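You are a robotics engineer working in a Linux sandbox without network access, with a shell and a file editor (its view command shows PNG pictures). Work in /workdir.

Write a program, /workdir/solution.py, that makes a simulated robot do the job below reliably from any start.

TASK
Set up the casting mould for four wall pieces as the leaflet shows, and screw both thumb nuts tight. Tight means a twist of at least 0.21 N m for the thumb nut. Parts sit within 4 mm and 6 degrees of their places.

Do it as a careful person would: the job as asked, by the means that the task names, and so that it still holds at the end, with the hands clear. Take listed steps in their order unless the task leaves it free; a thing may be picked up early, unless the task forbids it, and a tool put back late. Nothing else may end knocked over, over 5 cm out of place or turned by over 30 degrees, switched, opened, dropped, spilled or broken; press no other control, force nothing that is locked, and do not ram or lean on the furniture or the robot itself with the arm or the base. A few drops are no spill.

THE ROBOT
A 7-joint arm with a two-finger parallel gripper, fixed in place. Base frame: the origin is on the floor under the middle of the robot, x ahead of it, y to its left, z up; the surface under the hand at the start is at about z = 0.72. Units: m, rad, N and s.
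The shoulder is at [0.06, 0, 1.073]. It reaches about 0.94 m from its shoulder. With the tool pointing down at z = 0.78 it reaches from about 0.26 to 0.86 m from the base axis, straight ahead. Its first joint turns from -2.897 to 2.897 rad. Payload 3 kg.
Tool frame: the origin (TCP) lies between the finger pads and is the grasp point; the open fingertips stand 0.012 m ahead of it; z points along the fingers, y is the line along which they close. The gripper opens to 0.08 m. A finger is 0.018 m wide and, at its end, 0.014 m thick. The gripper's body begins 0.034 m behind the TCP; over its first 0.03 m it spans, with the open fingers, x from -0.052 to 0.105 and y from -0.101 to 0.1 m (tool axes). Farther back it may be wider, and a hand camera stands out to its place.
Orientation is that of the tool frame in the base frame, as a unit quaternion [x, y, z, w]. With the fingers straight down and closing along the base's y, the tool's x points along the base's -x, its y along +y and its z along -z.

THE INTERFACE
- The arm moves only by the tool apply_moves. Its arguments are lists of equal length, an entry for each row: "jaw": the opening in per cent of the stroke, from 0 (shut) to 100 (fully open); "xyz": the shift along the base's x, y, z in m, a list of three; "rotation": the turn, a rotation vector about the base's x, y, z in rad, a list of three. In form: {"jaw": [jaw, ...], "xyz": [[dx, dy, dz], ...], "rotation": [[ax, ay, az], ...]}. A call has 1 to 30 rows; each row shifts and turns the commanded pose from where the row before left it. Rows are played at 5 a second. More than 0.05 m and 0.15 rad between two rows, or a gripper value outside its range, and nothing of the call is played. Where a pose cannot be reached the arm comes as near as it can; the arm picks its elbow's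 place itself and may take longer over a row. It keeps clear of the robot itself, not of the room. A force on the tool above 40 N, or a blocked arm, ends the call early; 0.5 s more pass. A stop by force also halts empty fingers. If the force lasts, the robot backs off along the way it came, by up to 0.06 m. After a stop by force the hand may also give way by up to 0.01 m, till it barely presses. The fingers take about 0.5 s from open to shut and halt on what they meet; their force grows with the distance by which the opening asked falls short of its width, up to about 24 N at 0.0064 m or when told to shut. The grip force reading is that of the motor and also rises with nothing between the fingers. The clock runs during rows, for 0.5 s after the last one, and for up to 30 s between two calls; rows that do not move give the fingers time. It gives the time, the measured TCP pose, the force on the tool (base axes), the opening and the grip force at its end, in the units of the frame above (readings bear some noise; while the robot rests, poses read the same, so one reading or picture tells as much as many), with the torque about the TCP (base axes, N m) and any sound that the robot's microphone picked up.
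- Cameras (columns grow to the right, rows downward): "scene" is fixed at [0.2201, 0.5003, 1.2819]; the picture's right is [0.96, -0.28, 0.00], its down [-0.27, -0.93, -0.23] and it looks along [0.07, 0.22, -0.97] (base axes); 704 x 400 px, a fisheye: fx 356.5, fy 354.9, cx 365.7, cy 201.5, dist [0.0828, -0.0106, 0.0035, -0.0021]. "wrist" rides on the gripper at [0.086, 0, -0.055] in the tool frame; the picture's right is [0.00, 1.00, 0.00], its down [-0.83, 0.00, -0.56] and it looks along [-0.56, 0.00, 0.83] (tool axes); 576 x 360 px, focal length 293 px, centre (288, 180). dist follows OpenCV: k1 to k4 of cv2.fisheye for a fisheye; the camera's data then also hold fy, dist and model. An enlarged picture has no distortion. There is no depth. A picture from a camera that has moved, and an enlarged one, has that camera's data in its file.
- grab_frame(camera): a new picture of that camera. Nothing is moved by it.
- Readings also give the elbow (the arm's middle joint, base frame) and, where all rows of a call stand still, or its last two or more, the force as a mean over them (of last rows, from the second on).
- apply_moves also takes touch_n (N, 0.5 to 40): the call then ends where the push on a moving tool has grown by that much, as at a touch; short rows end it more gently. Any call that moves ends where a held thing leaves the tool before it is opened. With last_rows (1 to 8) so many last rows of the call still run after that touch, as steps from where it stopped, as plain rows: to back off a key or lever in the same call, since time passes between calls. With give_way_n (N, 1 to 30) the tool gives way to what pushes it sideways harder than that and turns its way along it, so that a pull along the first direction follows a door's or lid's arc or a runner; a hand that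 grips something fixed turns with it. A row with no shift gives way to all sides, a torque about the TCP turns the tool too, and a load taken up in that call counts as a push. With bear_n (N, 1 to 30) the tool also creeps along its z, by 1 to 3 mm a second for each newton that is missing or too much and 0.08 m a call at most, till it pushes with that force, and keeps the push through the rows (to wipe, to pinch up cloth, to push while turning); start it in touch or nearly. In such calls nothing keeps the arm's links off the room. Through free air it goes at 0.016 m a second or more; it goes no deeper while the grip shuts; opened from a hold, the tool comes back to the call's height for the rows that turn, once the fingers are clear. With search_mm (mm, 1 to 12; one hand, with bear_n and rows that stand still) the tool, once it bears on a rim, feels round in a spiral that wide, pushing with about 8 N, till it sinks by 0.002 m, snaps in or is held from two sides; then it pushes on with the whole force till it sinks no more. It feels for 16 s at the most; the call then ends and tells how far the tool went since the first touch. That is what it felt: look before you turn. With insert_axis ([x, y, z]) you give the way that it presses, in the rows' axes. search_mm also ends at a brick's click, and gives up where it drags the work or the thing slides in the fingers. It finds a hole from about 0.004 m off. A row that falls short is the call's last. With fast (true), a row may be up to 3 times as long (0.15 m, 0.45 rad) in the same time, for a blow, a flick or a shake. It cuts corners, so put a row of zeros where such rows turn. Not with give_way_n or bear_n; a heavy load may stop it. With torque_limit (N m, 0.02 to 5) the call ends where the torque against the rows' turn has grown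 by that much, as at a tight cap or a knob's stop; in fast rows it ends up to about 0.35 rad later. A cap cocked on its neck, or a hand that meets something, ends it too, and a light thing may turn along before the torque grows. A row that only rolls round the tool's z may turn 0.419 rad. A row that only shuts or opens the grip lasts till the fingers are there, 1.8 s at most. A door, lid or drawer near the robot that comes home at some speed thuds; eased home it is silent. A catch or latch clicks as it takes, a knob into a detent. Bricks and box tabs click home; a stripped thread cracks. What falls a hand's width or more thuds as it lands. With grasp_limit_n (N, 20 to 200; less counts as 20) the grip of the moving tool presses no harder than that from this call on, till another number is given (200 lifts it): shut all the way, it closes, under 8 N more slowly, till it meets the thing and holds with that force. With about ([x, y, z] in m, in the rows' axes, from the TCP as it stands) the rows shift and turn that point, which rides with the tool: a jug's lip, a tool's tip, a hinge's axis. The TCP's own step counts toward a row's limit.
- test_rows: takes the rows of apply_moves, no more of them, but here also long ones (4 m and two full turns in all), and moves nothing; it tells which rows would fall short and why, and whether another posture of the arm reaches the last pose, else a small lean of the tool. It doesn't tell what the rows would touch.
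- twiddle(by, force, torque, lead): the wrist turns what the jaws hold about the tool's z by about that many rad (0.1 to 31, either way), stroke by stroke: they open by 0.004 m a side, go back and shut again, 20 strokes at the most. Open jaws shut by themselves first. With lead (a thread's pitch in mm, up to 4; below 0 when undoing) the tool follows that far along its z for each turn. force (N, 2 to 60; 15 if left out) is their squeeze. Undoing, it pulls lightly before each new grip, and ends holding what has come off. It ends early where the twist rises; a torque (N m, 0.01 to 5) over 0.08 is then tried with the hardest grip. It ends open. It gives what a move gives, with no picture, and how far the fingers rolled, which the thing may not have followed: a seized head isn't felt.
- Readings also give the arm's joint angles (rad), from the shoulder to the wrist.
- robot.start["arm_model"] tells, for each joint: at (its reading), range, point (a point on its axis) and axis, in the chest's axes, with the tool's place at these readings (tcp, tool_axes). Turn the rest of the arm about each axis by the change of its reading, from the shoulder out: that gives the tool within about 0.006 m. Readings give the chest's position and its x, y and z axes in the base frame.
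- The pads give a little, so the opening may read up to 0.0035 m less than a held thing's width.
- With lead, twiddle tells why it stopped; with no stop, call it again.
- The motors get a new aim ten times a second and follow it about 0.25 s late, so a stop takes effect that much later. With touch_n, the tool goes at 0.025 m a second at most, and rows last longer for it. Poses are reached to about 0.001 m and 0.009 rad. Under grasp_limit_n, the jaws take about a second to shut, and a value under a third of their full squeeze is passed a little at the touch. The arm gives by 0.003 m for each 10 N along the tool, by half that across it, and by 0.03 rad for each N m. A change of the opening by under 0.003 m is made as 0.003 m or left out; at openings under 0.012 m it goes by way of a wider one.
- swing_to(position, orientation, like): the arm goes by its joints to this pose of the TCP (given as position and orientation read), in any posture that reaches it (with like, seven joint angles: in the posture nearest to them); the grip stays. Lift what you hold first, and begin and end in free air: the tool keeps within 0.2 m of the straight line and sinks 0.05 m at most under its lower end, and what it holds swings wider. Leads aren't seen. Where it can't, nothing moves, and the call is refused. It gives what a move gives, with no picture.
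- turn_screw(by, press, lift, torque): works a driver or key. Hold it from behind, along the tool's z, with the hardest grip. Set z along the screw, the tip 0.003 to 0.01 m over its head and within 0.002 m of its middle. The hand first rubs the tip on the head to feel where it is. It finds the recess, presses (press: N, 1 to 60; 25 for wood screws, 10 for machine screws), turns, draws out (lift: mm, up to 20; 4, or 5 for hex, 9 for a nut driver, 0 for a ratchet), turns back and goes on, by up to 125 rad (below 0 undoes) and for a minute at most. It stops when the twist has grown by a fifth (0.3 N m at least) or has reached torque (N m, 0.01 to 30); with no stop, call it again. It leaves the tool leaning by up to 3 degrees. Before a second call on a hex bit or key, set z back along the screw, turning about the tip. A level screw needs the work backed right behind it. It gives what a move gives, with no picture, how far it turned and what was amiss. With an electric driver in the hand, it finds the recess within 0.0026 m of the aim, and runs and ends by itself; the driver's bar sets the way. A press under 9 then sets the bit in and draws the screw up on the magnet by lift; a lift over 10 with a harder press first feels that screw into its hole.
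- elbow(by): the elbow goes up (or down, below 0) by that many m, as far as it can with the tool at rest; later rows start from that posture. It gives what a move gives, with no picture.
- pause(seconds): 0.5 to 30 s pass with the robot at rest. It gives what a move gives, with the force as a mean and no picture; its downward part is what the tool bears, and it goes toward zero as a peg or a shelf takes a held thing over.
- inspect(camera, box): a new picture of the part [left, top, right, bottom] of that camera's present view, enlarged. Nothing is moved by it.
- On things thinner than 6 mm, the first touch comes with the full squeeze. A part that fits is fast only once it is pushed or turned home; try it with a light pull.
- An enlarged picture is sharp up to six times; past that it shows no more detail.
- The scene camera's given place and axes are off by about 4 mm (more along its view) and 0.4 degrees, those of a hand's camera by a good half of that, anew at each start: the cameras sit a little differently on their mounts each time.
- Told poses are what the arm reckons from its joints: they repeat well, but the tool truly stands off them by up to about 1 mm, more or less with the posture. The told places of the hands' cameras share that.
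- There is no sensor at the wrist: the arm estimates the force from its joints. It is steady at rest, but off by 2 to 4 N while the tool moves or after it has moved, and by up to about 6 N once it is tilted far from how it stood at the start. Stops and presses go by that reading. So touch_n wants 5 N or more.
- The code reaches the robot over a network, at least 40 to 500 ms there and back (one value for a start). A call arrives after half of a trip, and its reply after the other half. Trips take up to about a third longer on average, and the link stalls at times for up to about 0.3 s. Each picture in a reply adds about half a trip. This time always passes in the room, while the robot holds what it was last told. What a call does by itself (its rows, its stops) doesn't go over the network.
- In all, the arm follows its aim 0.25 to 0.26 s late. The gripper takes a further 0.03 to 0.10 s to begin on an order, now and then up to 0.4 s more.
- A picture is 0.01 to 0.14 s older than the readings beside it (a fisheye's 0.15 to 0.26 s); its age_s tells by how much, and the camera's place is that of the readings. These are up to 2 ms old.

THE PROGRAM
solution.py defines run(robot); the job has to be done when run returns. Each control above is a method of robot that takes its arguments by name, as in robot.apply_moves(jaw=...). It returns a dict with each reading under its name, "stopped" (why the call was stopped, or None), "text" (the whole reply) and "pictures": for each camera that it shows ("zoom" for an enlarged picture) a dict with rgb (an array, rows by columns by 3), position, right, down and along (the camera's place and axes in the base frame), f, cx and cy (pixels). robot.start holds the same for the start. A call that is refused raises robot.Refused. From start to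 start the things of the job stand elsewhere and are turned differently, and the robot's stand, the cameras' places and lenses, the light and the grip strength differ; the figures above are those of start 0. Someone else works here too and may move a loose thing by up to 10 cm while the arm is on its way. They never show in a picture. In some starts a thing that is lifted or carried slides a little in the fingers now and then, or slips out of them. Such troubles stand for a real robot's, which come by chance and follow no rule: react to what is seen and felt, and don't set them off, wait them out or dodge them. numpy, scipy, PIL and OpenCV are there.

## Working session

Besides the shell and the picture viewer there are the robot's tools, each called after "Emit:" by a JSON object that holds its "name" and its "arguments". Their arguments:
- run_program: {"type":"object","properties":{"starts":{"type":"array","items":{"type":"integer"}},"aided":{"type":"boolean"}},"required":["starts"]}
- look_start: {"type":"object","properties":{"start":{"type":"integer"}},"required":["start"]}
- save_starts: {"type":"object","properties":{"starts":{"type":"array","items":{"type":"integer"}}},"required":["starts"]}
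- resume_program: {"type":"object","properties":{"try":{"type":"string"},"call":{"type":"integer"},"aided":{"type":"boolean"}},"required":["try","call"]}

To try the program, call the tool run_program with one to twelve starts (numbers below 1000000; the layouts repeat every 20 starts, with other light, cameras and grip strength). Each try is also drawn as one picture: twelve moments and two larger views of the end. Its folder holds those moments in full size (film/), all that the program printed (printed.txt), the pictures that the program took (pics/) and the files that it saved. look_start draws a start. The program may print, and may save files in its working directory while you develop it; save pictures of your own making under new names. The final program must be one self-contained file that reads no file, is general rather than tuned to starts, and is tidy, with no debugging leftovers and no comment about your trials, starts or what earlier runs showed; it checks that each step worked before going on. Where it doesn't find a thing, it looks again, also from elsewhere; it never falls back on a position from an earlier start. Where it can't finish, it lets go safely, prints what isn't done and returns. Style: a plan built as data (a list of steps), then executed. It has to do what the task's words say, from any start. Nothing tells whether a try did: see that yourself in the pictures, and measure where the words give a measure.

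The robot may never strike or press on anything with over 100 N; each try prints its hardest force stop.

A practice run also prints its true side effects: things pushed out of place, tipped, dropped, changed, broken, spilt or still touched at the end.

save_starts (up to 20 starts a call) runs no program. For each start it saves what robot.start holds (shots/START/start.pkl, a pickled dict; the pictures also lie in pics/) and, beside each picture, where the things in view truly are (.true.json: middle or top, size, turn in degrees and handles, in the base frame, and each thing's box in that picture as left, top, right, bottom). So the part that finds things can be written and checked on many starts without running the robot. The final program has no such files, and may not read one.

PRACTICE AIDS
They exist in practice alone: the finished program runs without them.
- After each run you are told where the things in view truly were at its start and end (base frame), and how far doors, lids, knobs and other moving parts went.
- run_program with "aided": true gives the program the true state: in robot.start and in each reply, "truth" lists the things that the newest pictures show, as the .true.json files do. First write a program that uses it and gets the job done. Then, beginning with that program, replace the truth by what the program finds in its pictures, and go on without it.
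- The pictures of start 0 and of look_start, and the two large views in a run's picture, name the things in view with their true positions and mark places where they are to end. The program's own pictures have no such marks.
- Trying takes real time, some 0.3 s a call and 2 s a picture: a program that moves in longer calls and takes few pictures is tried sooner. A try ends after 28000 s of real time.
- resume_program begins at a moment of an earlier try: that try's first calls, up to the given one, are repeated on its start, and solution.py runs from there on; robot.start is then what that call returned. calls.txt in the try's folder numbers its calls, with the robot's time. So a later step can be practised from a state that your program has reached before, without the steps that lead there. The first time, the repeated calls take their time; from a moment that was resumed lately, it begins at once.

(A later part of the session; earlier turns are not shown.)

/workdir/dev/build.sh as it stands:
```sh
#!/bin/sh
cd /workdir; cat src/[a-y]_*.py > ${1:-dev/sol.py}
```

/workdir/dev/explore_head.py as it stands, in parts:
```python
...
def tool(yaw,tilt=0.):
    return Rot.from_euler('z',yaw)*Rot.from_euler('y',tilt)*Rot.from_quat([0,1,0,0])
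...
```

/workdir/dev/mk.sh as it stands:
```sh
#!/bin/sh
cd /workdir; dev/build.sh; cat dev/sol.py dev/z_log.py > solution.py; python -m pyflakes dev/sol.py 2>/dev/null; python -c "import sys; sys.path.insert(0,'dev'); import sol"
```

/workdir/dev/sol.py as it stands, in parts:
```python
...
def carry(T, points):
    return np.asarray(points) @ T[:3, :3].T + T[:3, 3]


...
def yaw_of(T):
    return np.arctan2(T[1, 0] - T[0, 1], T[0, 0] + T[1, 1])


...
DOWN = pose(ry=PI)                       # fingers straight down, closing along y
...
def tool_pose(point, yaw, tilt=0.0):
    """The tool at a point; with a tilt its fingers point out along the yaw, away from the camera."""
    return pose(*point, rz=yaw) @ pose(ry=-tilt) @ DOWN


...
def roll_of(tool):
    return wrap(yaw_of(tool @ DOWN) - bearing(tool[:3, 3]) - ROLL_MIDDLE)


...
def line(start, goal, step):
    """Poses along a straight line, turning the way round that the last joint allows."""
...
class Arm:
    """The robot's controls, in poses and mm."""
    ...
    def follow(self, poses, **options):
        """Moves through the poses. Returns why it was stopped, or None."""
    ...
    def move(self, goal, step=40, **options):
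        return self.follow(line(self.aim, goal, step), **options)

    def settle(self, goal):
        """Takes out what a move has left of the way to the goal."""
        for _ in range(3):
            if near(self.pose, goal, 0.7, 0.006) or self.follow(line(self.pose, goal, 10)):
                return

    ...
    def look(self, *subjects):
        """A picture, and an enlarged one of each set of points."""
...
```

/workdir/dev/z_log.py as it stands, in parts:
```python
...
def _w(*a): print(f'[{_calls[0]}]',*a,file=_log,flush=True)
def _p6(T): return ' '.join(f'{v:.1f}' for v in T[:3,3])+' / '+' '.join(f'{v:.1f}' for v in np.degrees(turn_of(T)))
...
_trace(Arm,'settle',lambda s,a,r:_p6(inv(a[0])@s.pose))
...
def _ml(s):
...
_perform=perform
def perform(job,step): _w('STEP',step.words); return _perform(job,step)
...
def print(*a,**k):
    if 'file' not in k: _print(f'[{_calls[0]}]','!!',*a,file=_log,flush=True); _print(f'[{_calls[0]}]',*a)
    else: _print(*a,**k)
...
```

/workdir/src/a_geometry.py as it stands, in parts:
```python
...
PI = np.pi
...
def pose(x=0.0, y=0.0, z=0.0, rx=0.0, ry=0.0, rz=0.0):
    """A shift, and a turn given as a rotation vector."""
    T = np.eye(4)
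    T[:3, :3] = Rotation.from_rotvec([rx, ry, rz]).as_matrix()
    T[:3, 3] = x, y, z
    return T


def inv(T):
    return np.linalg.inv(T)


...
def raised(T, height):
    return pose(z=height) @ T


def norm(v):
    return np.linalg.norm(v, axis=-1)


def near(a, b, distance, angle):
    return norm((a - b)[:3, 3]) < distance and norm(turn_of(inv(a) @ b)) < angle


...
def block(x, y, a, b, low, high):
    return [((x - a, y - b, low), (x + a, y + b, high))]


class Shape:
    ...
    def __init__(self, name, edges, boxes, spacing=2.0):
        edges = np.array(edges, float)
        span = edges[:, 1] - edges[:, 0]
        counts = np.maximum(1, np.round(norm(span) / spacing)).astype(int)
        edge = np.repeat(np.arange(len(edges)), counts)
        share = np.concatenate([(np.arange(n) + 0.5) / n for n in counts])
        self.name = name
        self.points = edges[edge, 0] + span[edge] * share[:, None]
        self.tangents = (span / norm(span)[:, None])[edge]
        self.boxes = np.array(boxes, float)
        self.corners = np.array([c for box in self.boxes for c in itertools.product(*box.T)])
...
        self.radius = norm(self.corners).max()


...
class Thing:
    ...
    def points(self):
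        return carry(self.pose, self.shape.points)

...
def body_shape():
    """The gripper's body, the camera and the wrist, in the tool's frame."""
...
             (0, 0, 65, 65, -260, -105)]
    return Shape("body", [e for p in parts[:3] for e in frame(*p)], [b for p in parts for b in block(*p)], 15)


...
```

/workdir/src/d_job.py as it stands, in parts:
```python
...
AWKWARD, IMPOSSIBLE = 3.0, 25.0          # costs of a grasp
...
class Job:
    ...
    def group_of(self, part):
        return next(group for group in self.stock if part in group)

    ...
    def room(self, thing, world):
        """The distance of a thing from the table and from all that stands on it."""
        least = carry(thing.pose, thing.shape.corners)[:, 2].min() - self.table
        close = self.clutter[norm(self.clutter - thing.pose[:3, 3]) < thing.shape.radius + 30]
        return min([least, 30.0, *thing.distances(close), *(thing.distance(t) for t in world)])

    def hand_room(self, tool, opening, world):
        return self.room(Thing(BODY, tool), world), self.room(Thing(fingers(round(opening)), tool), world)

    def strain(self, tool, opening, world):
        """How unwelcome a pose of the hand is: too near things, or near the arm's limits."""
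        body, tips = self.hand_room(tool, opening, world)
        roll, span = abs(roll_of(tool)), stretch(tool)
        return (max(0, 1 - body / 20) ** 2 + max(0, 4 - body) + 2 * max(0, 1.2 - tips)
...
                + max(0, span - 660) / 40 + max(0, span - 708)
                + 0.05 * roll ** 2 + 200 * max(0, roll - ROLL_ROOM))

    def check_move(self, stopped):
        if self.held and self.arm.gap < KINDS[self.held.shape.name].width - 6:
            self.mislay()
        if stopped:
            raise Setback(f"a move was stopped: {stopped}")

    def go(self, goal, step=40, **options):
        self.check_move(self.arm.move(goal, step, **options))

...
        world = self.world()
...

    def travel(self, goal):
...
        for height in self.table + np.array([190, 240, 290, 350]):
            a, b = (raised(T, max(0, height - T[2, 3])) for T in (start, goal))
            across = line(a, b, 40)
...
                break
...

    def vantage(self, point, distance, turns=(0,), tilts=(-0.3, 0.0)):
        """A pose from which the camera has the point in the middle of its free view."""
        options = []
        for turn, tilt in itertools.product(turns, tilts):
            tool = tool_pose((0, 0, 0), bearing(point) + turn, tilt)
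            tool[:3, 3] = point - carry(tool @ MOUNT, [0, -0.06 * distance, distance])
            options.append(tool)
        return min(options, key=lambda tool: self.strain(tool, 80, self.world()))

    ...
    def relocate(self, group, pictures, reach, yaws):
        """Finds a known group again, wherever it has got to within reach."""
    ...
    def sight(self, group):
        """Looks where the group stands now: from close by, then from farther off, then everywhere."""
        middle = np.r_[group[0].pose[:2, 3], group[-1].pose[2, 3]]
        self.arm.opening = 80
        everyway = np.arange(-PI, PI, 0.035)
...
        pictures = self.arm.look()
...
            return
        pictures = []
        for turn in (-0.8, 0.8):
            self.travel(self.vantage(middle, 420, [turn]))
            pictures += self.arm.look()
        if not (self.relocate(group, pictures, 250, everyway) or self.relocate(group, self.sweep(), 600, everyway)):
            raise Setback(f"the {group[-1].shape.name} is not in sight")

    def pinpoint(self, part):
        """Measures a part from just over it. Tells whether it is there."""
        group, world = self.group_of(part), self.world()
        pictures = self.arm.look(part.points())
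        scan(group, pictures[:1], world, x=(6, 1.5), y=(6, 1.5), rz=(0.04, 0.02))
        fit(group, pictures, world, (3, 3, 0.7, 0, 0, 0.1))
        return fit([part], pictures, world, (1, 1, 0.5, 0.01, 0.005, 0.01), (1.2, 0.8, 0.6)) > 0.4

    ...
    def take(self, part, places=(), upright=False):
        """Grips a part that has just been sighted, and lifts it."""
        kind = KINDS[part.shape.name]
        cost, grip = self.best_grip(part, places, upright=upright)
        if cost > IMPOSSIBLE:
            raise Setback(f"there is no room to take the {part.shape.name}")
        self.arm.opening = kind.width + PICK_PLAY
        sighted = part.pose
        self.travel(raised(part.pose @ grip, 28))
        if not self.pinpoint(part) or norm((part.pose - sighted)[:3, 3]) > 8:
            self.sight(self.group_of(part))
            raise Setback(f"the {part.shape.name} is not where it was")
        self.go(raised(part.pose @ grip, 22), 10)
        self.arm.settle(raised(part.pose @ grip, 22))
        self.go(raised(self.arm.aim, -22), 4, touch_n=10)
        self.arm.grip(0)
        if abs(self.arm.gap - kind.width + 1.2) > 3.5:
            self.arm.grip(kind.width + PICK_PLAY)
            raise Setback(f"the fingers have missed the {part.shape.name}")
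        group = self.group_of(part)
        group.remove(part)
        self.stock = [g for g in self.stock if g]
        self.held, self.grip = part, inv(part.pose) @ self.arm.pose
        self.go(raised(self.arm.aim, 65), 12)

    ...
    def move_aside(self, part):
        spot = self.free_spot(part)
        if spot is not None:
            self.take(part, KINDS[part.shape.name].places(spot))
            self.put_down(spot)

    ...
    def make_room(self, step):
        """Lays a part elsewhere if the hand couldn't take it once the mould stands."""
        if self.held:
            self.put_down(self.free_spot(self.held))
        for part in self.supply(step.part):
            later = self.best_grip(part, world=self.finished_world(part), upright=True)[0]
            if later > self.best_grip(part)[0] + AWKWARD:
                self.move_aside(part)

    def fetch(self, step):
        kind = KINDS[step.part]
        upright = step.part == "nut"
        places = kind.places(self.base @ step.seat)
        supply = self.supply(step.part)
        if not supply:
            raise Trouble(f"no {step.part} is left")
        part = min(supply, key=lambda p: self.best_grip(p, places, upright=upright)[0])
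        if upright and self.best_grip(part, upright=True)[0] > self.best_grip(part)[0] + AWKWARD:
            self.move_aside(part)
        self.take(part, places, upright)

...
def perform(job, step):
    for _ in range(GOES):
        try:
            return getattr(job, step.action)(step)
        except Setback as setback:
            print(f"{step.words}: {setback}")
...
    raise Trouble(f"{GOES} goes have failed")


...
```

View /tmp/s.png

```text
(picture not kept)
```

```bash
cd /workdir && python - <<'E'
s=open('src/a_geometry.py').read()
s=s.replace('''    parts = [(0, 0, 30, 102, -48, -34), (0, 0, 45, 104, -105, -48), (72, 0, 40, 22, -115, -44),
''','''    parts = [(-11, 0, 41, 102, -48, -34), (-4, 0, 49, 104, -105, -48), (72, 0, 40, 22, -115, -44),
''')
s=s.replace("self.probes = np.concatenate([self.corners, self.points[::max(1, round(8 / spacing))]])",
 "self.probes = np.concatenate([self.corners, self.boxes.mean(1), self.points[::max(1, round(8 / spacing))]])")
s=s.replace("[b for p in parts for b in block(*p)], 30)","[b for p in parts for b in block(*p)], 15)")
open('src/a_geometry.py','w').write(s)
s=open('src/d_job.py').read()
s=s.replace('''        return (max(0, 1 - body / 20) ** 2 + max(0, 4 - body) + 2 * max(0, 1.2 - tips)
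''','''        return (max(0, 1 - body / 20) ** 2 + max(0, 4 - body) + 2 * max(0, 1.2 - tips)
                + IMPOSSIBLE * (body < 1.5 or tips < -1)
''')
a=s.index("    def travel(self, goal):"); b=s.index("    def vantage(")
s=s[:a]+'''    def clearance(self, tool):
        """The room that the hand and its load have at a pose of the tool."""
        world = self.world()
        load = [self.room(Thing(self.held.shape, tool @ inv(self.grip)), world)] if self.held else []
        return min(*self.hand_room(tool, self.arm.opening, world), *load)

    def travel(self, goal):
        """Up, across at the lowest clear height, and down: by touch, once things are near."""
        start = self.arm.aim
        for height in self.table + np.array([190, 240, 290, 350]):
            a, b = (raised(T, max(0, height - T[2, 3])) for T in (start, goal))
            across = line(a, b, 40)
            if all(self.clearance(T) > 12 for T in across):
                break
        down = line(b, goal, 15)
        free = down[:1] + list(itertools.takewhile(lambda T: self.clearance(T) > 22, down[1:]))
        self.check_move(self.arm.follow(line(start, a, 25) + across + free))
        if len(free) < len(down):
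            self.go(goal, 5, touch_n=12)

'''+s[b:]
s=s.replace('''        self.sight(self.group_of(part))
        if upright and''','''        if upright and''')
s=s.replace('''            self.move_aside(part)
            self.sight(self.group_of(part))
        self.take(''','''            self.move_aside(part)
        self.take(''')
s=s.replace('''                self.sight(self.group_of(part))
                self.move_aside(part)''','''                self.move_aside(part)''')
s=s.replace('''        if not self.pinpoint(part) or norm((part.pose - sighted)[:3, 3]) > 8:
''','''        if not self.pinpoint(part) or norm((part.pose - sighted)[:3, 3]) > 8:
            self.sight(self.group_of(part))
''')
s=s.replace('''        self.travel(self.vantage(middle, 300))
        pictures = self.arm.look()
        if self.relocate(group, pictures, 130, np.arange(-0.6, 0.61, 0.03)):
            return
''','''        everyway = np.arange(-PI, PI, 0.035)
        self.travel(self.vantage(middle, 330))
        pictures = self.arm.look()
        if self.relocate(group, pictures, 130, everyway):
            return
''').replace('''        everyway = np.arange(-PI, PI, 0.035)
        if not (self''','''        if not (self''')
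s=s.replace('''            print(f"{step.words}: {setback}")
''','''            print(f"{step.words}: {setback}")
            job.arm.move(raised(job.arm.aim, 40), 8)
''')
open('src/d_job.py','w').write(s)
s=open('dev/z_log.py').read()
s=s.replace("_perform=perform","""_mislay=Job.mislay
def _ml(s):
    _w('SLIP',s.held.shape.name,'tool in base',_p6(inv(s.base)@s.arm.pose))
    a=s.arm; p=a.pose[:3,3].copy(); p[2]=s.table; a.opening=80; s2=s.held; s.held=None
    a.move(raised(a.aim,max(0,s.table+250-a.aim[2,3])))
    for turn in(-0.8,0.8): s.travel(s.vantage(p,380,[turn])); a.look()
    s.held=s2; _mislay(s)
Job.mislay=_ml
_perform=perform""")
open('dev/z_log.py','w').write(s)
E
dev/mk.sh
```

```text
(no output)
```

Emit:
{"name": "run_program", "arguments": {"starts": [2,3,4,5,6,7]}}

```text
start 2: the program ran to its end; ended at 840 s after 334 calls; force stops 1, the hardest at 40 N; side effects: none; picture: runs/014_start2/film.png
truly, at the start (base frame, m): mould side middle [0.26, 0.703, 0.756], turned -40.0 degrees; mould side middle [0.291, 0.74, 0.756], turned 140.0 degrees; mould plate middle [0.045, 0.589, 0.75], turned -10.0 degrees; mould plate middle [0.088, 0.581, 0.75], turned -10.0 degrees; mould plate middle [0.131, 0.574, 0.75], turned -10.0 degrees; mould plate middle [0.174, 0.566, 0.75], turned -10.0 degrees; mould plate middle [0.218, 0.558, 0.75], turned -10.0 degrees; wire cage middle [0.517, 0.317, 0.758], turned -30.0 degrees; wire cage middle [0.559, 0.293, 0.758], turned -30.0 degrees; wire cage middle [0.6, 0.269, 0.758], turned -30.0 degrees; wire cage middle [0.642, 0.244, 0.758], turned -30.0 degrees; clamp bar middle [0.271, 0.371, 0.726], turned 137.0 degrees; thumb nut middle [0.412, 0.159, 0.728], turned -71.0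 degrees; thumb nut middle [0.678, 0.311, 0.728], turned -137.0 degrees; orange wall segment middle [0.659, -0.019, 0.766], turned -49.0 degrees; cage holder middle [0.579, 0.281, 0.746], turned -30.0 degrees
truly, at the end (base frame, m): mould side middle [0.432, 0.489, 0.759], turned 135.0 degrees; mould side middle [0.388, 0.445, 0.759], turned -45.0 degrees; mould plate middle [0.384, 0.492, 0.765], turned 135.0 degrees; mould plate middle [0.41, 0.467, 0.765], turned -45.0 degrees; mould plate middle [0.359, 0.518, 0.765], turned -45.0 degrees; mould plate middle [0.435, 0.441, 0.765], turned -45.0 degrees; mould plate middle [0.46, 0.416, 0.765], turned -45.0 degrees; wire cage middle [0.448, 0.429, 0.774], turned -45.0 degrees; wire cage middle [0.423, 0.455, 0.774], turned -45.0 degrees; wire cage middle [0.397, 0.48, 0.774], turned -45.0 degrees; wire cage middle [0.372, 0.505, 0.774], turned -45.0 degrees; clamp bar middle [0.41, 0.467, 0.81], turned 135.0 degrees; thumb nut middle [0.337, 0.54, 0.824], turned -33.0 degrees; thumb nut middle [0.484, 0.393, 0.824], turned -109.0 degrees; leaflet middle [0.619, 0.645, 0.853], turned -50.0 degrees; cage holder middle [0.579, 0.281, 0.746], turned -30.0 degrees
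[334] The mould is set up and both thumb nuts are tight.

start 3: the program ran to its end; ended at 169 s after 95 calls; force stops 0; side effects: none; picture: runs/014_start3/film.png
truly, at the start (base frame, m): mould side middle [0.092, 0.706, 0.756], turned -26.0 degrees; mould side middle [0.113, 0.749, 0.756], turned 154.0 degrees; mould plate middle [-0.039, 0.555, 0.75], turned -14.0 degrees; mould plate middle [0.003, 0.544, 0.75], turned -14.0 degrees; mould plate middle [0.046, 0.534, 0.75], turned -14.0 degrees; mould plate middle [0.089, 0.524, 0.75], turned -14.0 degrees; mould plate middle [0.132, 0.513, 0.75], turned -14.0 degrees; wire cage middle [0.545, 0.411, 0.758], turned -20.0 degrees; wire cage middle [0.59, 0.394, 0.758], turned -20.0 degrees; wire cage middle [0.635, 0.378, 0.758], turned -20.0 degrees; wire cage middle [0.68, 0.361, 0.758], turned -20.0 degrees; clamp bar middle [0.246, 0.349, 0.726], turned 141.0 degrees; thumb nut middle [0.183, 0.296, 0.728], turned -155.0 degrees; thumb nut middle [0.426, 0.38, 0.728], turned -77.0 degrees; orange wall segment middle [0.553, 0.016, 0.766], turned -49.0 degrees; blue wall segment middle [0.617, 0.079, 0.766], turned -41.0 degrees
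truly, at the end (base frame, m): mould side middle [0.092, 0.706, 0.756], turned -26.0 degrees; mould side middle [0.114, 0.749, 0.756], turned 154.0 degrees; mould plate middle [-0.039, 0.555, 0.75], turned -14.0 degrees; mould plate middle [0.003, 0.544, 0.75], turned -14.0 degrees; mould plate middle [0.046, 0.534, 0.75], turned -14.0 degrees; mould plate middle [0.089, 0.524, 0.75], turned -14.0 degrees; mould plate middle [0.132, 0.513, 0.75], turned -14.0 degrees; wire cage middle [0.545, 0.411, 0.758], turned -20.0 degrees; wire cage middle [0.59, 0.394, 0.758], turned -20.0 degrees; wire cage middle [0.635, 0.378, 0.758], turned -20.0 degrees; wire cage middle [0.68, 0.361, 0.758], turned -20.0 degrees; clamp bar middle [0.246, 0.349, 0.726], turned 141.0 degrees; thumb nut middle [0.206, 0.29, 0.728], turned -172.0 degrees; thumb nut middle [0.417, 0.361, 0.728], turned -90.0 degrees; side holder middle [0.102, 0.727, 0.727], turned -26.0 degrees; leaflet middle [0.423, 0.708, 0.853], turned -47.0 degrees
[95] Stopped, as the side has slipped out. Not done: set the far side into its slot; set the near side into its slot; set plate 1 into its grooves; set plate 2 into its grooves; set plate 3 into its grooves; set plate 4 into its grooves; set plate 5 into its grooves; hang cage 1 in its notches; hang cage 2 in its notches; hang cage 3 in its notches; hang cage 4 in its notches; lay the clamp bar on the studs; screw the left thumb nut tight; screw the right thumb nut tight; take the hand away.

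start 4: the program ran to its end; ended at 86 s after 49 calls; force stops 0; side effects: none; picture: runs/014_start4/film.png
truly, at the start (base frame, m): mould side middle [0.313, 0.757, 0.756], turned -40.0 degrees; mould side middle [0.344, 0.794, 0.756], turned 140.0 degrees; mould plate middle [0.105, 0.698, 0.75], turned -29.0 degrees; mould plate middle [0.143, 0.676, 0.75], turned -29.0 degrees; mould plate middle [0.181, 0.655, 0.75], turned -29.0 degrees; mould plate middle [0.22, 0.633, 0.75], turned -29.0 degrees; mould plate middle [0.258, 0.612, 0.75], turned -29.0 degrees; wire cage middle [0.601, 0.319, 0.758], turned -66.0 degrees; wire cage middle [0.621, 0.275, 0.758], turned -66.0 degrees; wire cage middle [0.641, 0.231, 0.758], turned -66.0 degrees; wire cage middle [0.66, 0.187, 0.758], turned -66.0 degrees; clamp bar middle [0.355, 0.466, 0.726], turned -42.0 degrees; thumb nut middle [0.481, 0.341, 0.728], turned -100.0 degrees; thumb nut middle [0.68, 0.447, 0.728], turned -86.0 degrees
truly, at the end (base frame, m): mould side middle [0.313, 0.757, 0.756], turned -40.0 degrees; mould side middle [0.344, 0.794, 0.756], turned 140.0 degrees; mould plate middle [0.105, 0.698, 0.75], turned -29.0 degrees; mould plate middle [0.143, 0.676, 0.75], turned -29.0 degrees; mould plate middle [0.181, 0.655, 0.75], turned -29.0 degrees; mould plate middle [0.22, 0.633, 0.75], turned -29.0 degrees; mould plate middle [0.258, 0.612, 0.75], turned -29.0 degrees; wire cage middle [0.601, 0.319, 0.758], turned -66.0 degrees; wire cage middle [0.621, 0.275, 0.758], turned -66.0 degrees; wire cage middle [0.641, 0.231, 0.758], turned -66.0 degrees; wire cage middle [0.66, 0.187, 0.758], turned -66.0 degrees; clamp bar middle [0.355, 0.466, 0.726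], turned -42.0 degrees; thumb nut middle [0.481, 0.341, 0.728], turned -100.0 degrees; thumb nut middle [0.68, 0.447, 0.728], turned -86.0 degrees
[43] lay the clamp bar ready: there is no room to take the bar
[44] lay the clamp bar ready: there is no room to take the bar
[45] lay the clamp bar ready: there is no room to take the bar
[46] lay the clamp bar ready: there is no room to take the bar
[47] lay the clamp bar ready: there is no room to take the bar
[48] lay the clamp bar ready: there is no room to take the bar
[49] Stopped, as 6 goes have failed. Not done: lay the clamp bar ready; lay the thumb nuts ready; set the far side into its slot; set the near side into its slot; set plate 1 into its grooves; set plate 2 into its grooves; set plate 3 into its grooves; set plate 4 into its grooves; set plate 5 into its grooves; hang cage 1 in its notches; hang cage 2 in its notches; hang cage 3 in its notches; hang cage 4 in its notches; lay the clamp bar on the studs; screw the left thumb nut tight; screw the right thumb nut tight; take the hand away.

start 5: the program ran to its end; ended at 84 s after 49 calls; force stops 0; side effects: none; picture: runs/014_start5/film.png
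truly, at the start (base frame, m): mould side middle [0.191, 0.764, 0.756], turned -19.0 degrees; mould side middle [0.207, 0.809, 0.756], turned 161.0 degrees; mould plate middle [0.048, 0.706, 0.75], turned -44.0 degrees; mould plate middle [0.079, 0.676, 0.75], turned -44.0 degrees; mould plate middle [0.111, 0.645, 0.75], turned -44.0 degrees; mould plate middle [0.143, 0.614, 0.75], turned -44.0 degrees; mould plate middle [0.174, 0.584, 0.75], turned -44.0 degrees; wire cage middle [0.618, 0.466, 0.758], turned -74.0 degrees; wire cage middle [0.631, 0.42, 0.758], turned -74.0 degrees; wire cage middle [0.645, 0.374, 0.758], turned -74.0 degrees; wire cage middle [0.658, 0.328, 0.758], turned -74.0 degrees; clamp bar middle [0.526, 0.273, 0.726], turned 134.0 degrees; thumb nut middle [0.362, 0.274, 0.728], turned 153.0 degrees; thumb nut middle [0.257, 0.459, 0.728], turned -95.0 degrees; plate holder middle [0.111, 0.645, 0.727], turned -44.0 degrees
truly, at the end (base frame, m): mould side middle [0.191, 0.764, 0.756], turned -19.0 degrees; mould side middle [0.207, 0.809, 0.756], turned 161.0 degrees; mould plate middle [0.048, 0.706, 0.75], turned -44.0 degrees; mould plate middle [0.079, 0.676, 0.75], turned -44.0 degrees; mould plate middle [0.111, 0.645, 0.75], turned -44.0 degrees; mould plate middle [0.143, 0.614, 0.75], turned -44.0 degrees; mould plate middle [0.174, 0.584, 0.75], turned -44.0 degrees; wire cage middle [0.618, 0.466, 0.758], turned -74.0 degrees; wire cage middle [0.631, 0.42, 0.758], turned -74.0 degrees; wire cage middle [0.645, 0.374, 0.758], turned -74.0 degrees; wire cage middle [0.658, 0.328, 0.758], turned -74.0 degrees; clamp bar middle [0.526, 0.273, 0.726], turned 134.0 degrees; thumb nut middle [0.362, 0.274, 0.728], turned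 153.0 degrees; thumb nut middle [0.257, 0.459, 0.728], turned -95.0 degrees
[43] set the far side into its slot: there is no room to take the side
[44] set the far side into its slot: there is no room to take the side
[45] set the far side into its slot: there is no room to take the side
[46] set the far side into its slot: there is no room to take the side
[47] set the far side into its slot: there is no room to take the side
[48] set the far side into its slot: there is no room to take the side
[49] Stopped, as 6 goes have failed. Not done: set the far side into its slot; set the near side into its slot; set plate 1 into its grooves; set plate 2 into its grooves; set plate 3 into its grooves; set plate 4 into its grooves; set plate 5 into its grooves; hang cage 1 in its notches; hang cage 2 in its notches; hang cage 3 in its notches; hang cage 4 in its notches; lay the clamp bar on the studs; screw the left thumb nut tight; screw the right thumb nut tight; take the hand away.

start 6: the program ran to its end; ended at 891 s after 398 calls; force stops 0; side effects: none; picture: runs/014_start6/film.png
truly, at the start (base frame, m): mould side middle [0.56, 0.263, 0.756], turned -108.0 degrees; mould side middle [0.606, 0.249, 0.756], turned 72.0 degrees; mould plate middle [0.391, 0.31, 0.75], turned -73.0 degrees; mould plate middle [0.403, 0.268, 0.75], turned -73.0 degrees; mould plate middle [0.416, 0.226, 0.75], turned -73.0 degrees; mould plate middle [0.429, 0.184, 0.75], turned -73.0 degrees; mould plate middle [0.442, 0.142, 0.75], turned -73.0 degrees; wire cage middle [0.588, -0.239, 0.758], turned -93.0 degrees; wire cage middle [0.586, -0.287, 0.758], turned -93.0 degrees; wire cage middle [0.583, -0.335, 0.758], turned -93.0 degrees; wire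 cage middle [0.58, -0.383, 0.758], turned -93.0 degrees; clamp bar middle [0.398, -0.114, 0.726], turned -88.0 degrees; thumb nut middle [0.441, -0.357, 0.728], turned 45.0 degrees; thumb nut middle [0.412, -0.415, 0.728], turned 5.0 degrees; cage holder middle [0.584, -0.311, 0.746], turned -93.0 degrees; orange wall segment middle [0.403, -0.579, 0.766], turned -94.0 degrees
truly, at the end (base frame, m): mould side middle [0.539, -0.06, 0.759], turned -90.0 degrees; mould side middle [0.601, -0.059, 0.759], turned 90.0 degrees; mould plate middle [0.569, 0.012, 0.765], turned -90.0 degrees; mould plate middle [0.57, -0.132, 0.765], turned 90.0 degrees; mould plate middle [0.57, -0.096, 0.765], turned -90.0 degrees; mould plate middle [0.57, -0.024, 0.765], turned -90.0 degrees; mould plate middle [0.57, -0.06, 0.765], turned -90.0 degrees; wire cage middle [0.57, -0.114, 0.774], turned -90.0 degrees; wire cage middle [0.57, -0.077, 0.774], turned -90.0 degrees; wire cage middle [0.57, -0.042, 0.774], turned -90.0 degrees; wire cage middle [0.57, -0.006, 0.774], turned -90.0 degrees; clamp bar middle [0.57, -0.059, 0.81], turned -90.0 degrees; thumb nut middle [0.57, -0.164, 0.824], turned 40.0 degrees; thumb nut middle [0.57, 0.044, 0.824], turned 81.0 degrees; leaflet middle [0.8, -0.11, 0.853], turned -75.0 degrees; cage holder middle [0.585, -0.309, 0.746], turned -93.0 degrees
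[101] set the near side into its slot: the side doesn't go in
[398] The mould is set up and both thumb nuts are tight.

start 7: the program ran to its end; ended at 99 s after 49 calls; force stops 0; side effects: none; picture: runs/014_start7/film.png
truly, at the start (base frame, m): mould side middle [0.515, 0.346, 0.756], turned -90.0 degrees; mould side middle [0.563, 0.346, 0.756], turned 90.0 degrees; mould plate middle [0.367, 0.356, 0.75], turned -83.0 degrees; mould plate middle [0.372, 0.313, 0.75], turned -83.0 degrees; mould plate middle [0.377, 0.269, 0.75], turned -83.0 degrees; mould plate middle [0.382, 0.225, 0.75], turned -83.0 degrees; mould plate middle [0.387, 0.181, 0.75], turned -83.0 degrees; wire cage middle [0.437, -0.136, 0.758], turned -107.0 degrees; wire cage middle [0.423, -0.182, 0.758], turned -107.0 degrees; wire cage middle [0.409, -0.228, 0.758], turned -107.0 degrees; wire cage middle [0.395, -0.274, 0.758], turned -107.0 degrees; clamp bar middle [0.623, -0.044, 0.726], turned -96.0 degrees; thumb nut middle [0.56, -0.127, 0.728], turned -9.0 degrees; thumb nut middle [0.382, -0.023, 0.728], turned -148.0 degrees; plate holder middle [0.377, 0.269, 0.727], turned -83.0 degrees; side holder middle [0.539, 0.346, 0.727], turned -90.0 degrees
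truly, at the end (base frame, m): mould side middle [0.515, 0.346, 0.756], turned -90.0 degrees; mould side middle [0.563, 0.346, 0.756], turned 90.0 degrees; mould plate middle [0.367, 0.356, 0.75], turned -83.0 degrees; mould plate middle [0.372, 0.313, 0.75], turned -83.0 degrees; mould plate middle [0.377, 0.269, 0.75], turned -83.0 degrees; mould plate middle [0.382, 0.225, 0.75], turned -83.0 degrees; mould plate middle [0.387, 0.181, 0.75], turned -83.0 degrees; wire cage middle [0.437, -0.136, 0.758], turned -107.0 degrees; wire cage middle [0.423, -0.182, 0.758], turned -107.0 degrees; wire cage middle [0.409, -0.228, 0.758], turned -107.0 degrees; wire cage middle [0.395, -0.274, 0.758], turned -107.0 degrees; clamp bar middle [0.623, -0.044, 0.726], turned -96.0 degrees; thumb nut middle [0.56, -0.127, 0.728], turned -9.0 degrees; thumb nut middle [0.382, -0.023, 0.728], turned -148.0 degrees
truly, parts that move: window handle turns from 0 (shut) to 90 (open) degrees: 0 at the start, 0 to 0 on the way, 0 at the end
[43] lay the clamp bar ready: there is no room to take the bar
[44] lay the clamp bar ready: there is no room to take the bar
[45] lay the clamp bar ready: there is no room to take the bar
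[46] lay the clamp bar ready: there is no room to take the bar
[47] lay the clamp bar ready: there is no room to take the bar
[48] lay the clamp bar ready: there is no room to take the bar
[49] Stopped, as 6 goes have failed. Not done: lay the clamp bar ready; lay the thumb nuts ready; set the far side into its slot; set the near side into its slot; set plate 1 into its grooves; set plate 2 into its grooves; set plate 3 into its grooves; set plate 4 into its grooves; set plate 5 into its grooves; hang cage 1 in its notches; hang cage 2 in its notches; hang cage 3 in its notches; hang cage 4 in its notches; lay the clamp bar on the studs; screw the left thumb nut tight; screw the right thumb nut tight; take the hand away.
```

```bash
cd /workdir; grep -B12 -A3 SLIP runs/014_start3/log.txt | cut -c1-260; echo; grep -B3 -A2 "hardest at 40 N | " runs/014_start2/log.txt | cut -c1-330; echo; grep -B12 -A14 "doesn't go in" runs/014_start6/log.txt | cut -c1-200; for s in 4 5 7; do grep "best_grip\|free_spot" runs/014_start$s/log.txt | head -5| cut -c1-100; done; for s in 2 6; do tail -1 runs/014_start$s/log.txt; done
```

```text
[80]     apply_moves 28  t147.8 [0.113, 0.7493, 0.8236] F [2.8, -0.1, 2.1] T [-0.06, 0.26, 0.06] gap 0.0244 0.0 
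[81]     apply_moves 4 {'touch_n': 12} t149.2 [0.1129, 0.7492, 0.8097] F [2.4, 0.0, 1.3] T [0.0, 0.15, 0.18] gap 0.0244 0.1 
[83]   fit pinpoint side holder 3 0.96 at 101.8 727.9 720.8 / -0.0 0.0 154.1 d 0.3 0.4 0.5 / 0.0 0.0 0.0
[83]   fit pinpoint side 1 0.97 at 112.3 749.5 787.8 / -0.2 -0.1 154.1 d 0.0 -0.0 0.0 / -0.1 0.1 -0.0
[84]     apply_moves 2  t150.7 [0.112, 0.7493, 0.8044] F [2.5, 1.4, 0.1] T [-0.17, 0.22, 0.04] gap 0.0244 0.0 
[85]     apply_moves 2  t151.7 [0.1124, 0.7499, 0.8052] F [1.3, 1.6, -0.4] T [-0.14, 0.02, 0.04] gap 0.0244 0.0 
[86]     apply_moves 2  t152.7 [0.1127, 0.7499, 0.8038] F [2.3, 1.0, -0.1] T [-0.03, 0.1, 0.16] gap 0.0244 0.1 
[87]     apply_moves 2  t153.6 [0.1117, 0.7492, 0.8053] F [1.7, -0.6, 0.1] T [0.12, 0.07, 0.07] gap 0.0244 0.0 
[87]   settle -0.4 0.5 -0.5 / -0.2 -0.4 0.1 (0.0s)
[88]     apply_moves 7 {'touch_n': 10} t155.6 [0.1118, 0.7486, 0.7828] F [2.3, 0.5, 1.8] T [-0.04, 0.15, 0.13] gap 0.0244 0.1 
[89]     apply_moves 3  t157.0 [0.1118, 0.7486, 0.7829] F [2.3, 0.3, 1.7] T [-0.05, 0.15, 0.13] gap 0.0118 38.7 
[90]     apply_moves 7  t158.2 [0.1124, 0.7487, 0.8247] F [2.6, -0.1, 0.8] T [0.1, 0.14, 0.07] gap 0.0 27.2 stopped in row 4: the held thing left the tool; the commanded pose is now the measured one
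[90] SLIP side tool in base -309.4 38.3 84.4 / 177.5 29.6 -0.3
[91]     apply_moves 5  t159.8 [0.1123, 0.7487, 0.9701] F [1.6, 1.1, 1.2] T [-0.12, 0.04, 0.08] gap 0.08 0.0 
[92]     apply_moves 21  t164.6 [0.0294, 0.6781, 0.9921] F [2.2, 0.4, -0.3] T [0.06, 0.24, 0.18] gap 0.08 0.0 
[94]     apply_moves 18  t168.9 [0.1848, 0.6683, 0.9924] F [1.8, -0.1, 0.2] T [0.06, 0.03, 0.24] gap 0.08 0.0 

[324]     apply_moves 3  t680.2 [0.4835, 0.3933, 0.8534] F [-0.7, 1.0, 0.4] T [-0.17, 0.03, -0.02] gap 0.0281 40.7 
[325]     apply_moves 2  t681.2 [0.4825, 0.3927, 0.8532] F [-0.4, -0.5, -0.6] T [0.07, 0.11, -0.01] gap 0.0281 40.3 
[325]   settle 0.3 0.5 0.1 / -0.0 0.0 0.1 (0.0s)
[326]     apply_moves 5 {'touch_n': 10} t682.7 [0.4836, 0.3921, 0.8459] F [-1.9, -4.2, 3.1] T [0.18, 0.35, -0.01] gap 0.0279 40.0 stops so far: 1, the hardest at 40 N | stopped in row 5: the force on the tool passed its limit at 40 N (the readings are from after the stop); the commanded pose is now the measured one
[327]     apply_moves 2 {'touch_n': 10} t683.7 [0.4836, 0.3922, 0.8459] F [-3.5, -5.3, 7.4] T [0.15, 0.37, -0.04] gap 0.0279 40.4 stops so far: 1, the hardest at 40 N
[327]   lower height 0 short 2.6 (0.0s)
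[328]     twiddle 0 {'by': 25, 'force': 20, 'torque': 0.3, 'lead': 1.25} t747.3 [0.4838, 0.3934, 0.8434] F [-0.4, 1.0, 1.0] T [-0.09, 0.0, -0.1] gap 0.0443 0.1 stops so far: 1, the hardest at 40 N | fingers rolled: 19.199 | strokes: 7
[329]     twiddle 0 {'by': 25, 'force': 20, 'torque': 0.3, 'lead': 1.25} t807.5 [0.4835, 0.3931, 0.839] F [0.6, -0.3, 2.0] T [0.06, -0.02, -0.14] gap 0.0443 0.1 stops so far: 1, the hardest at 40 N | fingers rolled: 15.708 | strokes: 6
[330]     twiddle 0 {'by': 25, 'force': 20, 'torque': 0.3, 'lead': 1.25} t832.2 [0.4838, 0.393, 0.8388] F [0.8, 0.8, 1.9] T [-0.09, 0.14, -0.1] gap 0.0435 0.0 stops so far: 1, the hardest at 40 N | fingers rolled: 2.601 | strokes: 3 | stopped: the twist at the wrist rose to the torque asked for
[331]     apply_moves 6  t834.0 [0.4841, 0.3923, 0.8786] F [-0.1, 0.0, 2.5] T [-0.01, 0.12, -0.05] gap 0.0435 0.0 stops so far: 1, the hardest at 40 N
[333]   fit offset_from_seat base 14 0.87 at 408.9 467.0 740.5 / 0.0 0.0 -45.1 d -0.6 -0.5 -0.5 / 0.1 0.0 0.2

[93]     apply_moves 3  t148.0 [0.5596, 0.2647, 0.7824] F [-1.1, -0.9, 0.4] T [0.16, -0.26, -0.08] gap 0.0118 37.3 
[94]     apply_moves 7  t150.1 [0.5591, 0.2647, 0.8475] F [-1.2, 0.0, -1.3] T [0.07, -0.38, -0.18] gap 0.0118 37.1 
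[95]     apply_moves 17  t154.2 [0.5382, -0.0572, 0.8808] F [-0.6, -0.1, -0.4] T [-0.05, -0.22, -0.01] gap 0.0118 36.7 
[96]     apply_moves 16 {'touch_n': 12} t157.9 [0.5385, -0.0576, 0.8108] F [-0.7, -0.5, -0.9] T [0.04, -0.25, 0.02] gap 0.0118 37.5 
[98]   fit feel side 1 0.95 at 537.6 -57.9 815.9 / 0.2 -0.9 -90.1 d 2.2 -0.7 1.2 / 0.3 -2.5 -0.1
[98]   feel side 0.95 grip -0.6 0.8 -5.2 / 0.3 0.1 180.0 (0.0s)
[98]   fit align base 2 0.98 at 569.7 -58.6 740.6 / 0.3 -0.4 -90.1 d 0.1 0.0 0.5 / 0.1 0.1 0.0
[99]     apply_moves 3  t159.6 [0.5396, -0.058, 0.8042] F [-1.0, -0.4, -1.3] T [-0.07, -0.23, 0.08] gap 0.0118 36.7 
[99]   settle 0.1 -0.4 -0.1 / -0.1 -0.2 0.1 (0.0s)
[100]     apply_moves 8 {'touch_n': 10} t161.5 [0.5395, -0.0581, 0.7941] F [-3.4, 0.4, -1.4] T [-0.08, -0.4, -0.04] gap 0.0118 37.1 stopped in row 7: the force on the tool changed by as much as was as
[101]     apply_moves 4 {'touch_n': 10} t162.8 [0.5392, -0.0591, 0.7914] F [-1.4, -0.1, 1.6] T [0.2, -0.39, -0.07] gap 0.0118 36.8 stopped in row 4: the force on the tool changed by as much as was ask
[101]   lower height 0.3 short 6.0 (0.0s)
[101] !! set the near side into its slot: the side doesn't go in
[102]     apply_moves 7  t164.8 [0.5398, -0.0585, 0.8312] F [-0.5, -0.1, -1.5] T [0.02, -0.36, -0.13] gap 0.0118 37.0 
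[103]     apply_moves 2  t165.8 [0.5398, -0.0584, 0.831] F [-0.4, -0.1, -1.6] T [0.01, -0.35, -0.12] gap 0.0118 37.1 
[104]     apply_moves 4  t167.2 [0.5393, -0.0579, 0.8112] F [-0.6, 0.3, 0.2] T [-0.01, -0.25, 0.05] gap 0.0118 36.9 
[106]   fit feel side 1 0.96 at 538.2 -58.8 816.8 / 3.1 2.4 -90.1 d 0.5 0.0 0.3 / -0.1 -1.0 -0.1
[106]   feel side 0.96 grip -0.8 0.8 -5.5 / 5.4 0.1 -179.9 (0.1s)
[106]   fit align base 2 0.98 at 569.7 -58.6 740.7 / 0.4 -0.4 -90.1 d -0.0 0.0 0.2 / 0.0 0.0 -0.0
[107]     apply_moves 3  t168.8 [0.5394, -0.0574, 0.8044] F [-1.8, -0.1, -0.1] T [-0.05, -0.34, 0.04] gap 0.0118 36.5 
[107]   settle -0.3 -0.3 -0.4 / 0.0 -0.2 0.0 (0.0s)
[109]   fit feel side 1 0.95 at 538.5 -57.9 809.8 / 0.5 -0.3 -90.1 d -0.1 0.0 0.0 / -0.1 -0.0 -0.0
[109]   feel side 0.95 grip -0.7 0.8 -5.5 / 5.3 0.2 -179.9 (0.0s)
[109]   fit align base 2 0.98 at 569.6 -58.4 740.6 / 0.4 -0.4 -90.1 d -0.2 -0.1 -0.1 / 0.0 0.0 0.0
[110]     apply_moves 2  t170.2 [0.5393, -0.0575, 0.8044] F [-1.8, 0.0, 0.0] T [-0.05, -0.34, 0.04] gap 0.0118 37.0 
[110]   settle -0.2 -0.3 -0.5 / -0.0 -0.1 0.0 (0.0s)
[111]     apply_moves 8 {'touch_n': 10} t172.4 [0.5391, -0.0583, 0.7853] F [-1.3, -0.5, 0.7] T [0.17, -0.36, 0.04] gap 0.0118 36.9 
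[43]   best_grip bar 37.78 36.0 0.0 2.0 / 0.0 -0.0 0.0 (0.0s)
[43]   best_grip bar 29.73 36.0 0.0 2.0 / 0.0 -0.0 0.0 (0.0s)
[43]   best_grip bar 29.59 -36.0 0.0 2.0 / 0.0 -0.0 180.0 (0.1s)
[43]   best_grip bar 47.45 -36.0 0.0 2.0 / 0.0 -0.0 180.0 (0.1s)
[43]   free_spot -40.0 -160.0 -8.0 / -0.0 -0.0 0.0 (0.4s)
[43]   best_grip bar 35.92 -36.0 0.0 2.0 / 0.0 -0.0 180.0 (0.0s)
[43]   best_grip bar 36.54 -36.0 0.0 4.0 / 0.0 -11.5 0.0 (0.0s)
[43]   best_grip nut 0.02 -0.0 0.0 -1.5 / 0.0 -0.0 120.0 (0.1s)
[43]   best_grip nut 0.00 0.0 0.0 -1.5 / 0.0 -0.0 90.0 (0.3s)
[43]   best_grip nut 1.31 -0.0 -0.0 -1.5 / -0.0 -0.0 -150.0 (0.1s)
[43]   best_grip bar 43.39 -36.0 0.0 2.0 / 0.0 -0.0 0.0 (0.0s)
[43]   best_grip bar 32.30 36.0 -0.0 2.0 / 0.0 -0.0 180.0 (0.0s)
[43]   best_grip bar 55.44 36.0 -0.0 2.0 / 0.0 -0.0 180.0 (0.1s)
[43]   best_grip bar 55.44 36.0 -0.0 2.0 / 0.0 -0.0 180.0 (0.1s)
[43]   best_grip bar 55.44 36.0 -0.0 2.0 / 0.0 -0.0 180.0 (0.1s)
[334] real 756.5216414928436 cpu 54.978409666
[398] real 884.9722728729248 cpu 66.967591468
```

```bash
cd /workdir && cat > dev/z_probe.py <<'E'

def run(robot):
    arm=Arm(robot); base=pose(410,466.6,740,rz=-PI/4); arm.opening=0
    P=[(x,0) for x in(-62,-57,-52,-46,-40,-34,-28,-22,22,28,34,42,50,60,70,80,90,98,104,110,116)]
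    P+=[(-45,y) for y in(12,20,28,36,50)]+[(85,y) for y in(14,20,26,32,40)]+[(50,y) for y in(14,22,30,40)]
    P+=[(x,60) for x in(-38,-32,-26,-20,0,20,26,32,38)]+[(0,y) for y in(85,95,101,107)]+[(22,95),(-22,95)]
    first=True
    for x,y in P:
        opts=[]
        for s in(1,-1):
            p=carry(DOWN,[x,s*y,0]); yaw=yaw_of(base)+PI-np.arctan2(p[1],p[0])
            T=tool_pose(carry(base,[-104+np.hypot(x,y),0,85-28]),yaw); opts.append((abs(roll_of(T)),s,T))
        _,s,T=min(opts,key=lambda o:o[0])
        if first: arm.move(raised(T,120)); first=False
        arm.move(raised(T,max(0,25 if not near(arm.aim,T,30,0.05) else 0)),10); arm.move(T,10); arm.settle(T)
        st=arm.move(raised(arm.aim,-42),2,touch_n=10)
        q=carry(inv(arm.pose),carry(base,[-104,0,85]))
        print(x,s*y,np.round(q,1),'touch' if st else 'free')
        arm.move(T,10)
E
cat dev/sol.py dev/z_probe.py > solution.py
```

```text
(no output)
```

Emit:
{"name": "run_program", "arguments": {"starts": [0]}}

```text
start 0: the program ran to its end; ended at 458 s after 262 calls; force stops 54, the hardest at 63 N; side effects: none; picture: runs/015_start0/film.png
truly, at the start (base frame, m): mould side middle [0.256, 0.699, 0.756], turned -37.0 degrees; mould side middle [0.285, 0.738, 0.756], turned 143.0 degrees; mould plate middle [0.063, 0.638, 0.75], turned -40.0 degrees; mould plate middle [0.096, 0.609, 0.75], turned -40.0 degrees; mould plate middle [0.13, 0.581, 0.75], turned -40.0 degrees; mould plate middle [0.164, 0.553, 0.75], turned -40.0 degrees; mould plate middle [0.197, 0.524, 0.75], turned -40.0 degrees; wire cage middle [0.598, 0.309, 0.758], turned -42.0 degrees; wire cage middle [0.633, 0.277, 0.758], turned -42.0 degrees; wire cage middle [0.669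, 0.245, 0.758], turned -42.0 degrees; wire cage middle [0.705, 0.212, 0.758], turned -42.0 degrees; clamp bar middle [0.374, 0.259, 0.726], turned -53.0 degrees; thumb nut middle [0.503, 0.281, 0.728], turned 119.0 degrees; thumb nut middle [0.333, 0.398, 0.728], turned 161.0 degrees; plate holder middle [0.13, 0.581, 0.727], turned -40.0 degrees; wash tile middle [-0.071, 0.707, 0.724], turned -42.0 degrees
truly, at the end (base frame, m): mould side middle [0.256, 0.699, 0.756], turned -37.0 degrees; mould side middle [0.285, 0.738, 0.756], turned 143.0 degrees; mould plate middle [0.063, 0.638, 0.75], turned -40.0 degrees; mould plate middle [0.096, 0.609, 0.75], turned -40.0 degrees; mould plate middle [0.13, 0.581, 0.75], turned -40.0 degrees; mould plate middle [0.164, 0.553, 0.75], turned -40.0 degrees; mould plate middle [0.197, 0.524, 0.75], turned -40.0 degrees; wire cage middle [0.633, 0.277, 0.758], turned -42.0 degrees; wire cage middle [0.669, 0.245, 0.758], turned -42.0 degrees; wire cage middle [0.705, 0.212, 0.758], turned -42.0 degrees; clamp bar middle [0.374, 0.259, 0.726], turned -53.0 degrees; leaflet middle [0.632, 0.507, 0.853], turned -45.0 degrees; side holder middle [0.271, 0.718, 0.727], turned -37.0 degrees; plate holder middle [0.13, 0.581, 0.727], turned -40.0 degrees; cage holder middle [0.651, 0.261, 0.746], turned -42.0 degrees
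-62 0 [-61.5   1.1 -70.3] free
-57 0 [-57.2  -0.3 -65.9] free
-52 0 [-51.8   0.4 -44.8] touch
-46 0 [-46.    0.7 -44.8] touch
-40 0 [-40.1   0.1 -44.8] touch
-34 0 [-33.7   0.3 -44.9] touch
-28 0 [-28.5  -0.3 -44.7] touch
-22 0 [-22.1   0.4 -55.3] touch
22 0 [-14.   20.6 -26.5] touch
28 0 [-14.9  19.2 -26.5] touch
34 0 [-14.8  18.4 -26.6] touch
42 0 [-16.   16.6 -26.8] touch
50 0 [-16.3  12.7 -26.3] touch
60 0 [-16.2  11.5 -26.3] touch
70 0 [-16.2   8.4 -26.4] touch
80 0 [-15.8   6.  -25.9] touch
90 0 [-15.9   5.8 -26.4] touch
98 0 [-16.1   4.5 -26.2] touch
104 0 [-16.    3.  -26.4] touch
110 0 [-15.8   2.3 -26.6] touch
116 0 [-15.7   0.8 -27.7] touch
-45 12 [-45.6  12.7 -44.8] touch
-45 20 [-45.8  20.2 -65.9] touch
-45 28 [-45.5  27.8 -70.1] free
-45 36 [-45.2  36.  -69.3] free
-45 50 [-45.1  50.1 -69.6] free
85 14 [ 84.7  13.7 -54.9] touch
85 20 [ 84.4  20.2 -69.6] free
85 26 [ 85.1  26.2 -68.9] free
85 32 [ 84.2  31.9 -69.9] free
85 40 [ 84.7  40.6 -70.4] free
50 14 [ 50.1  13.4 -69.2] free
50 22 [ 50.2  21.3 -70.1] free
50 30 [ 50.   30.3 -69.3] free
50 40 [ 50.2  39.3 -69.3] free
-38 60 [-37.6  59.9 -69.7] free
-32 60 [-31.7  60.2 -70. ] free
-26 60 [-25.6  59.1 -70. ] free
-20 60 [-20.6  59.8 -36.7] touch
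0 60 [  0.6  60.  -34.3] touch
20 60 [ 22.   61.6 -55.3] touch
26 60 [ 26.3  60.5 -69.3] free
32 60 [ 32.4  60.  -70.1] free
38 60 [ 37.4  60.4 -69.9] free
0 85 [ -0.1  84.7 -33.9] touch
0 95 [ -0.2  96.8 -35.4] touch
0 101 [-1.000e-01  1.013e+02 -3.980e+01] touch
0 107 [  2.4 104.6 -46.3] touch
22 95 [ 23.8  94.8 -58.5] touch
-22 95 [-23.   95.4 -58.1] touch
```

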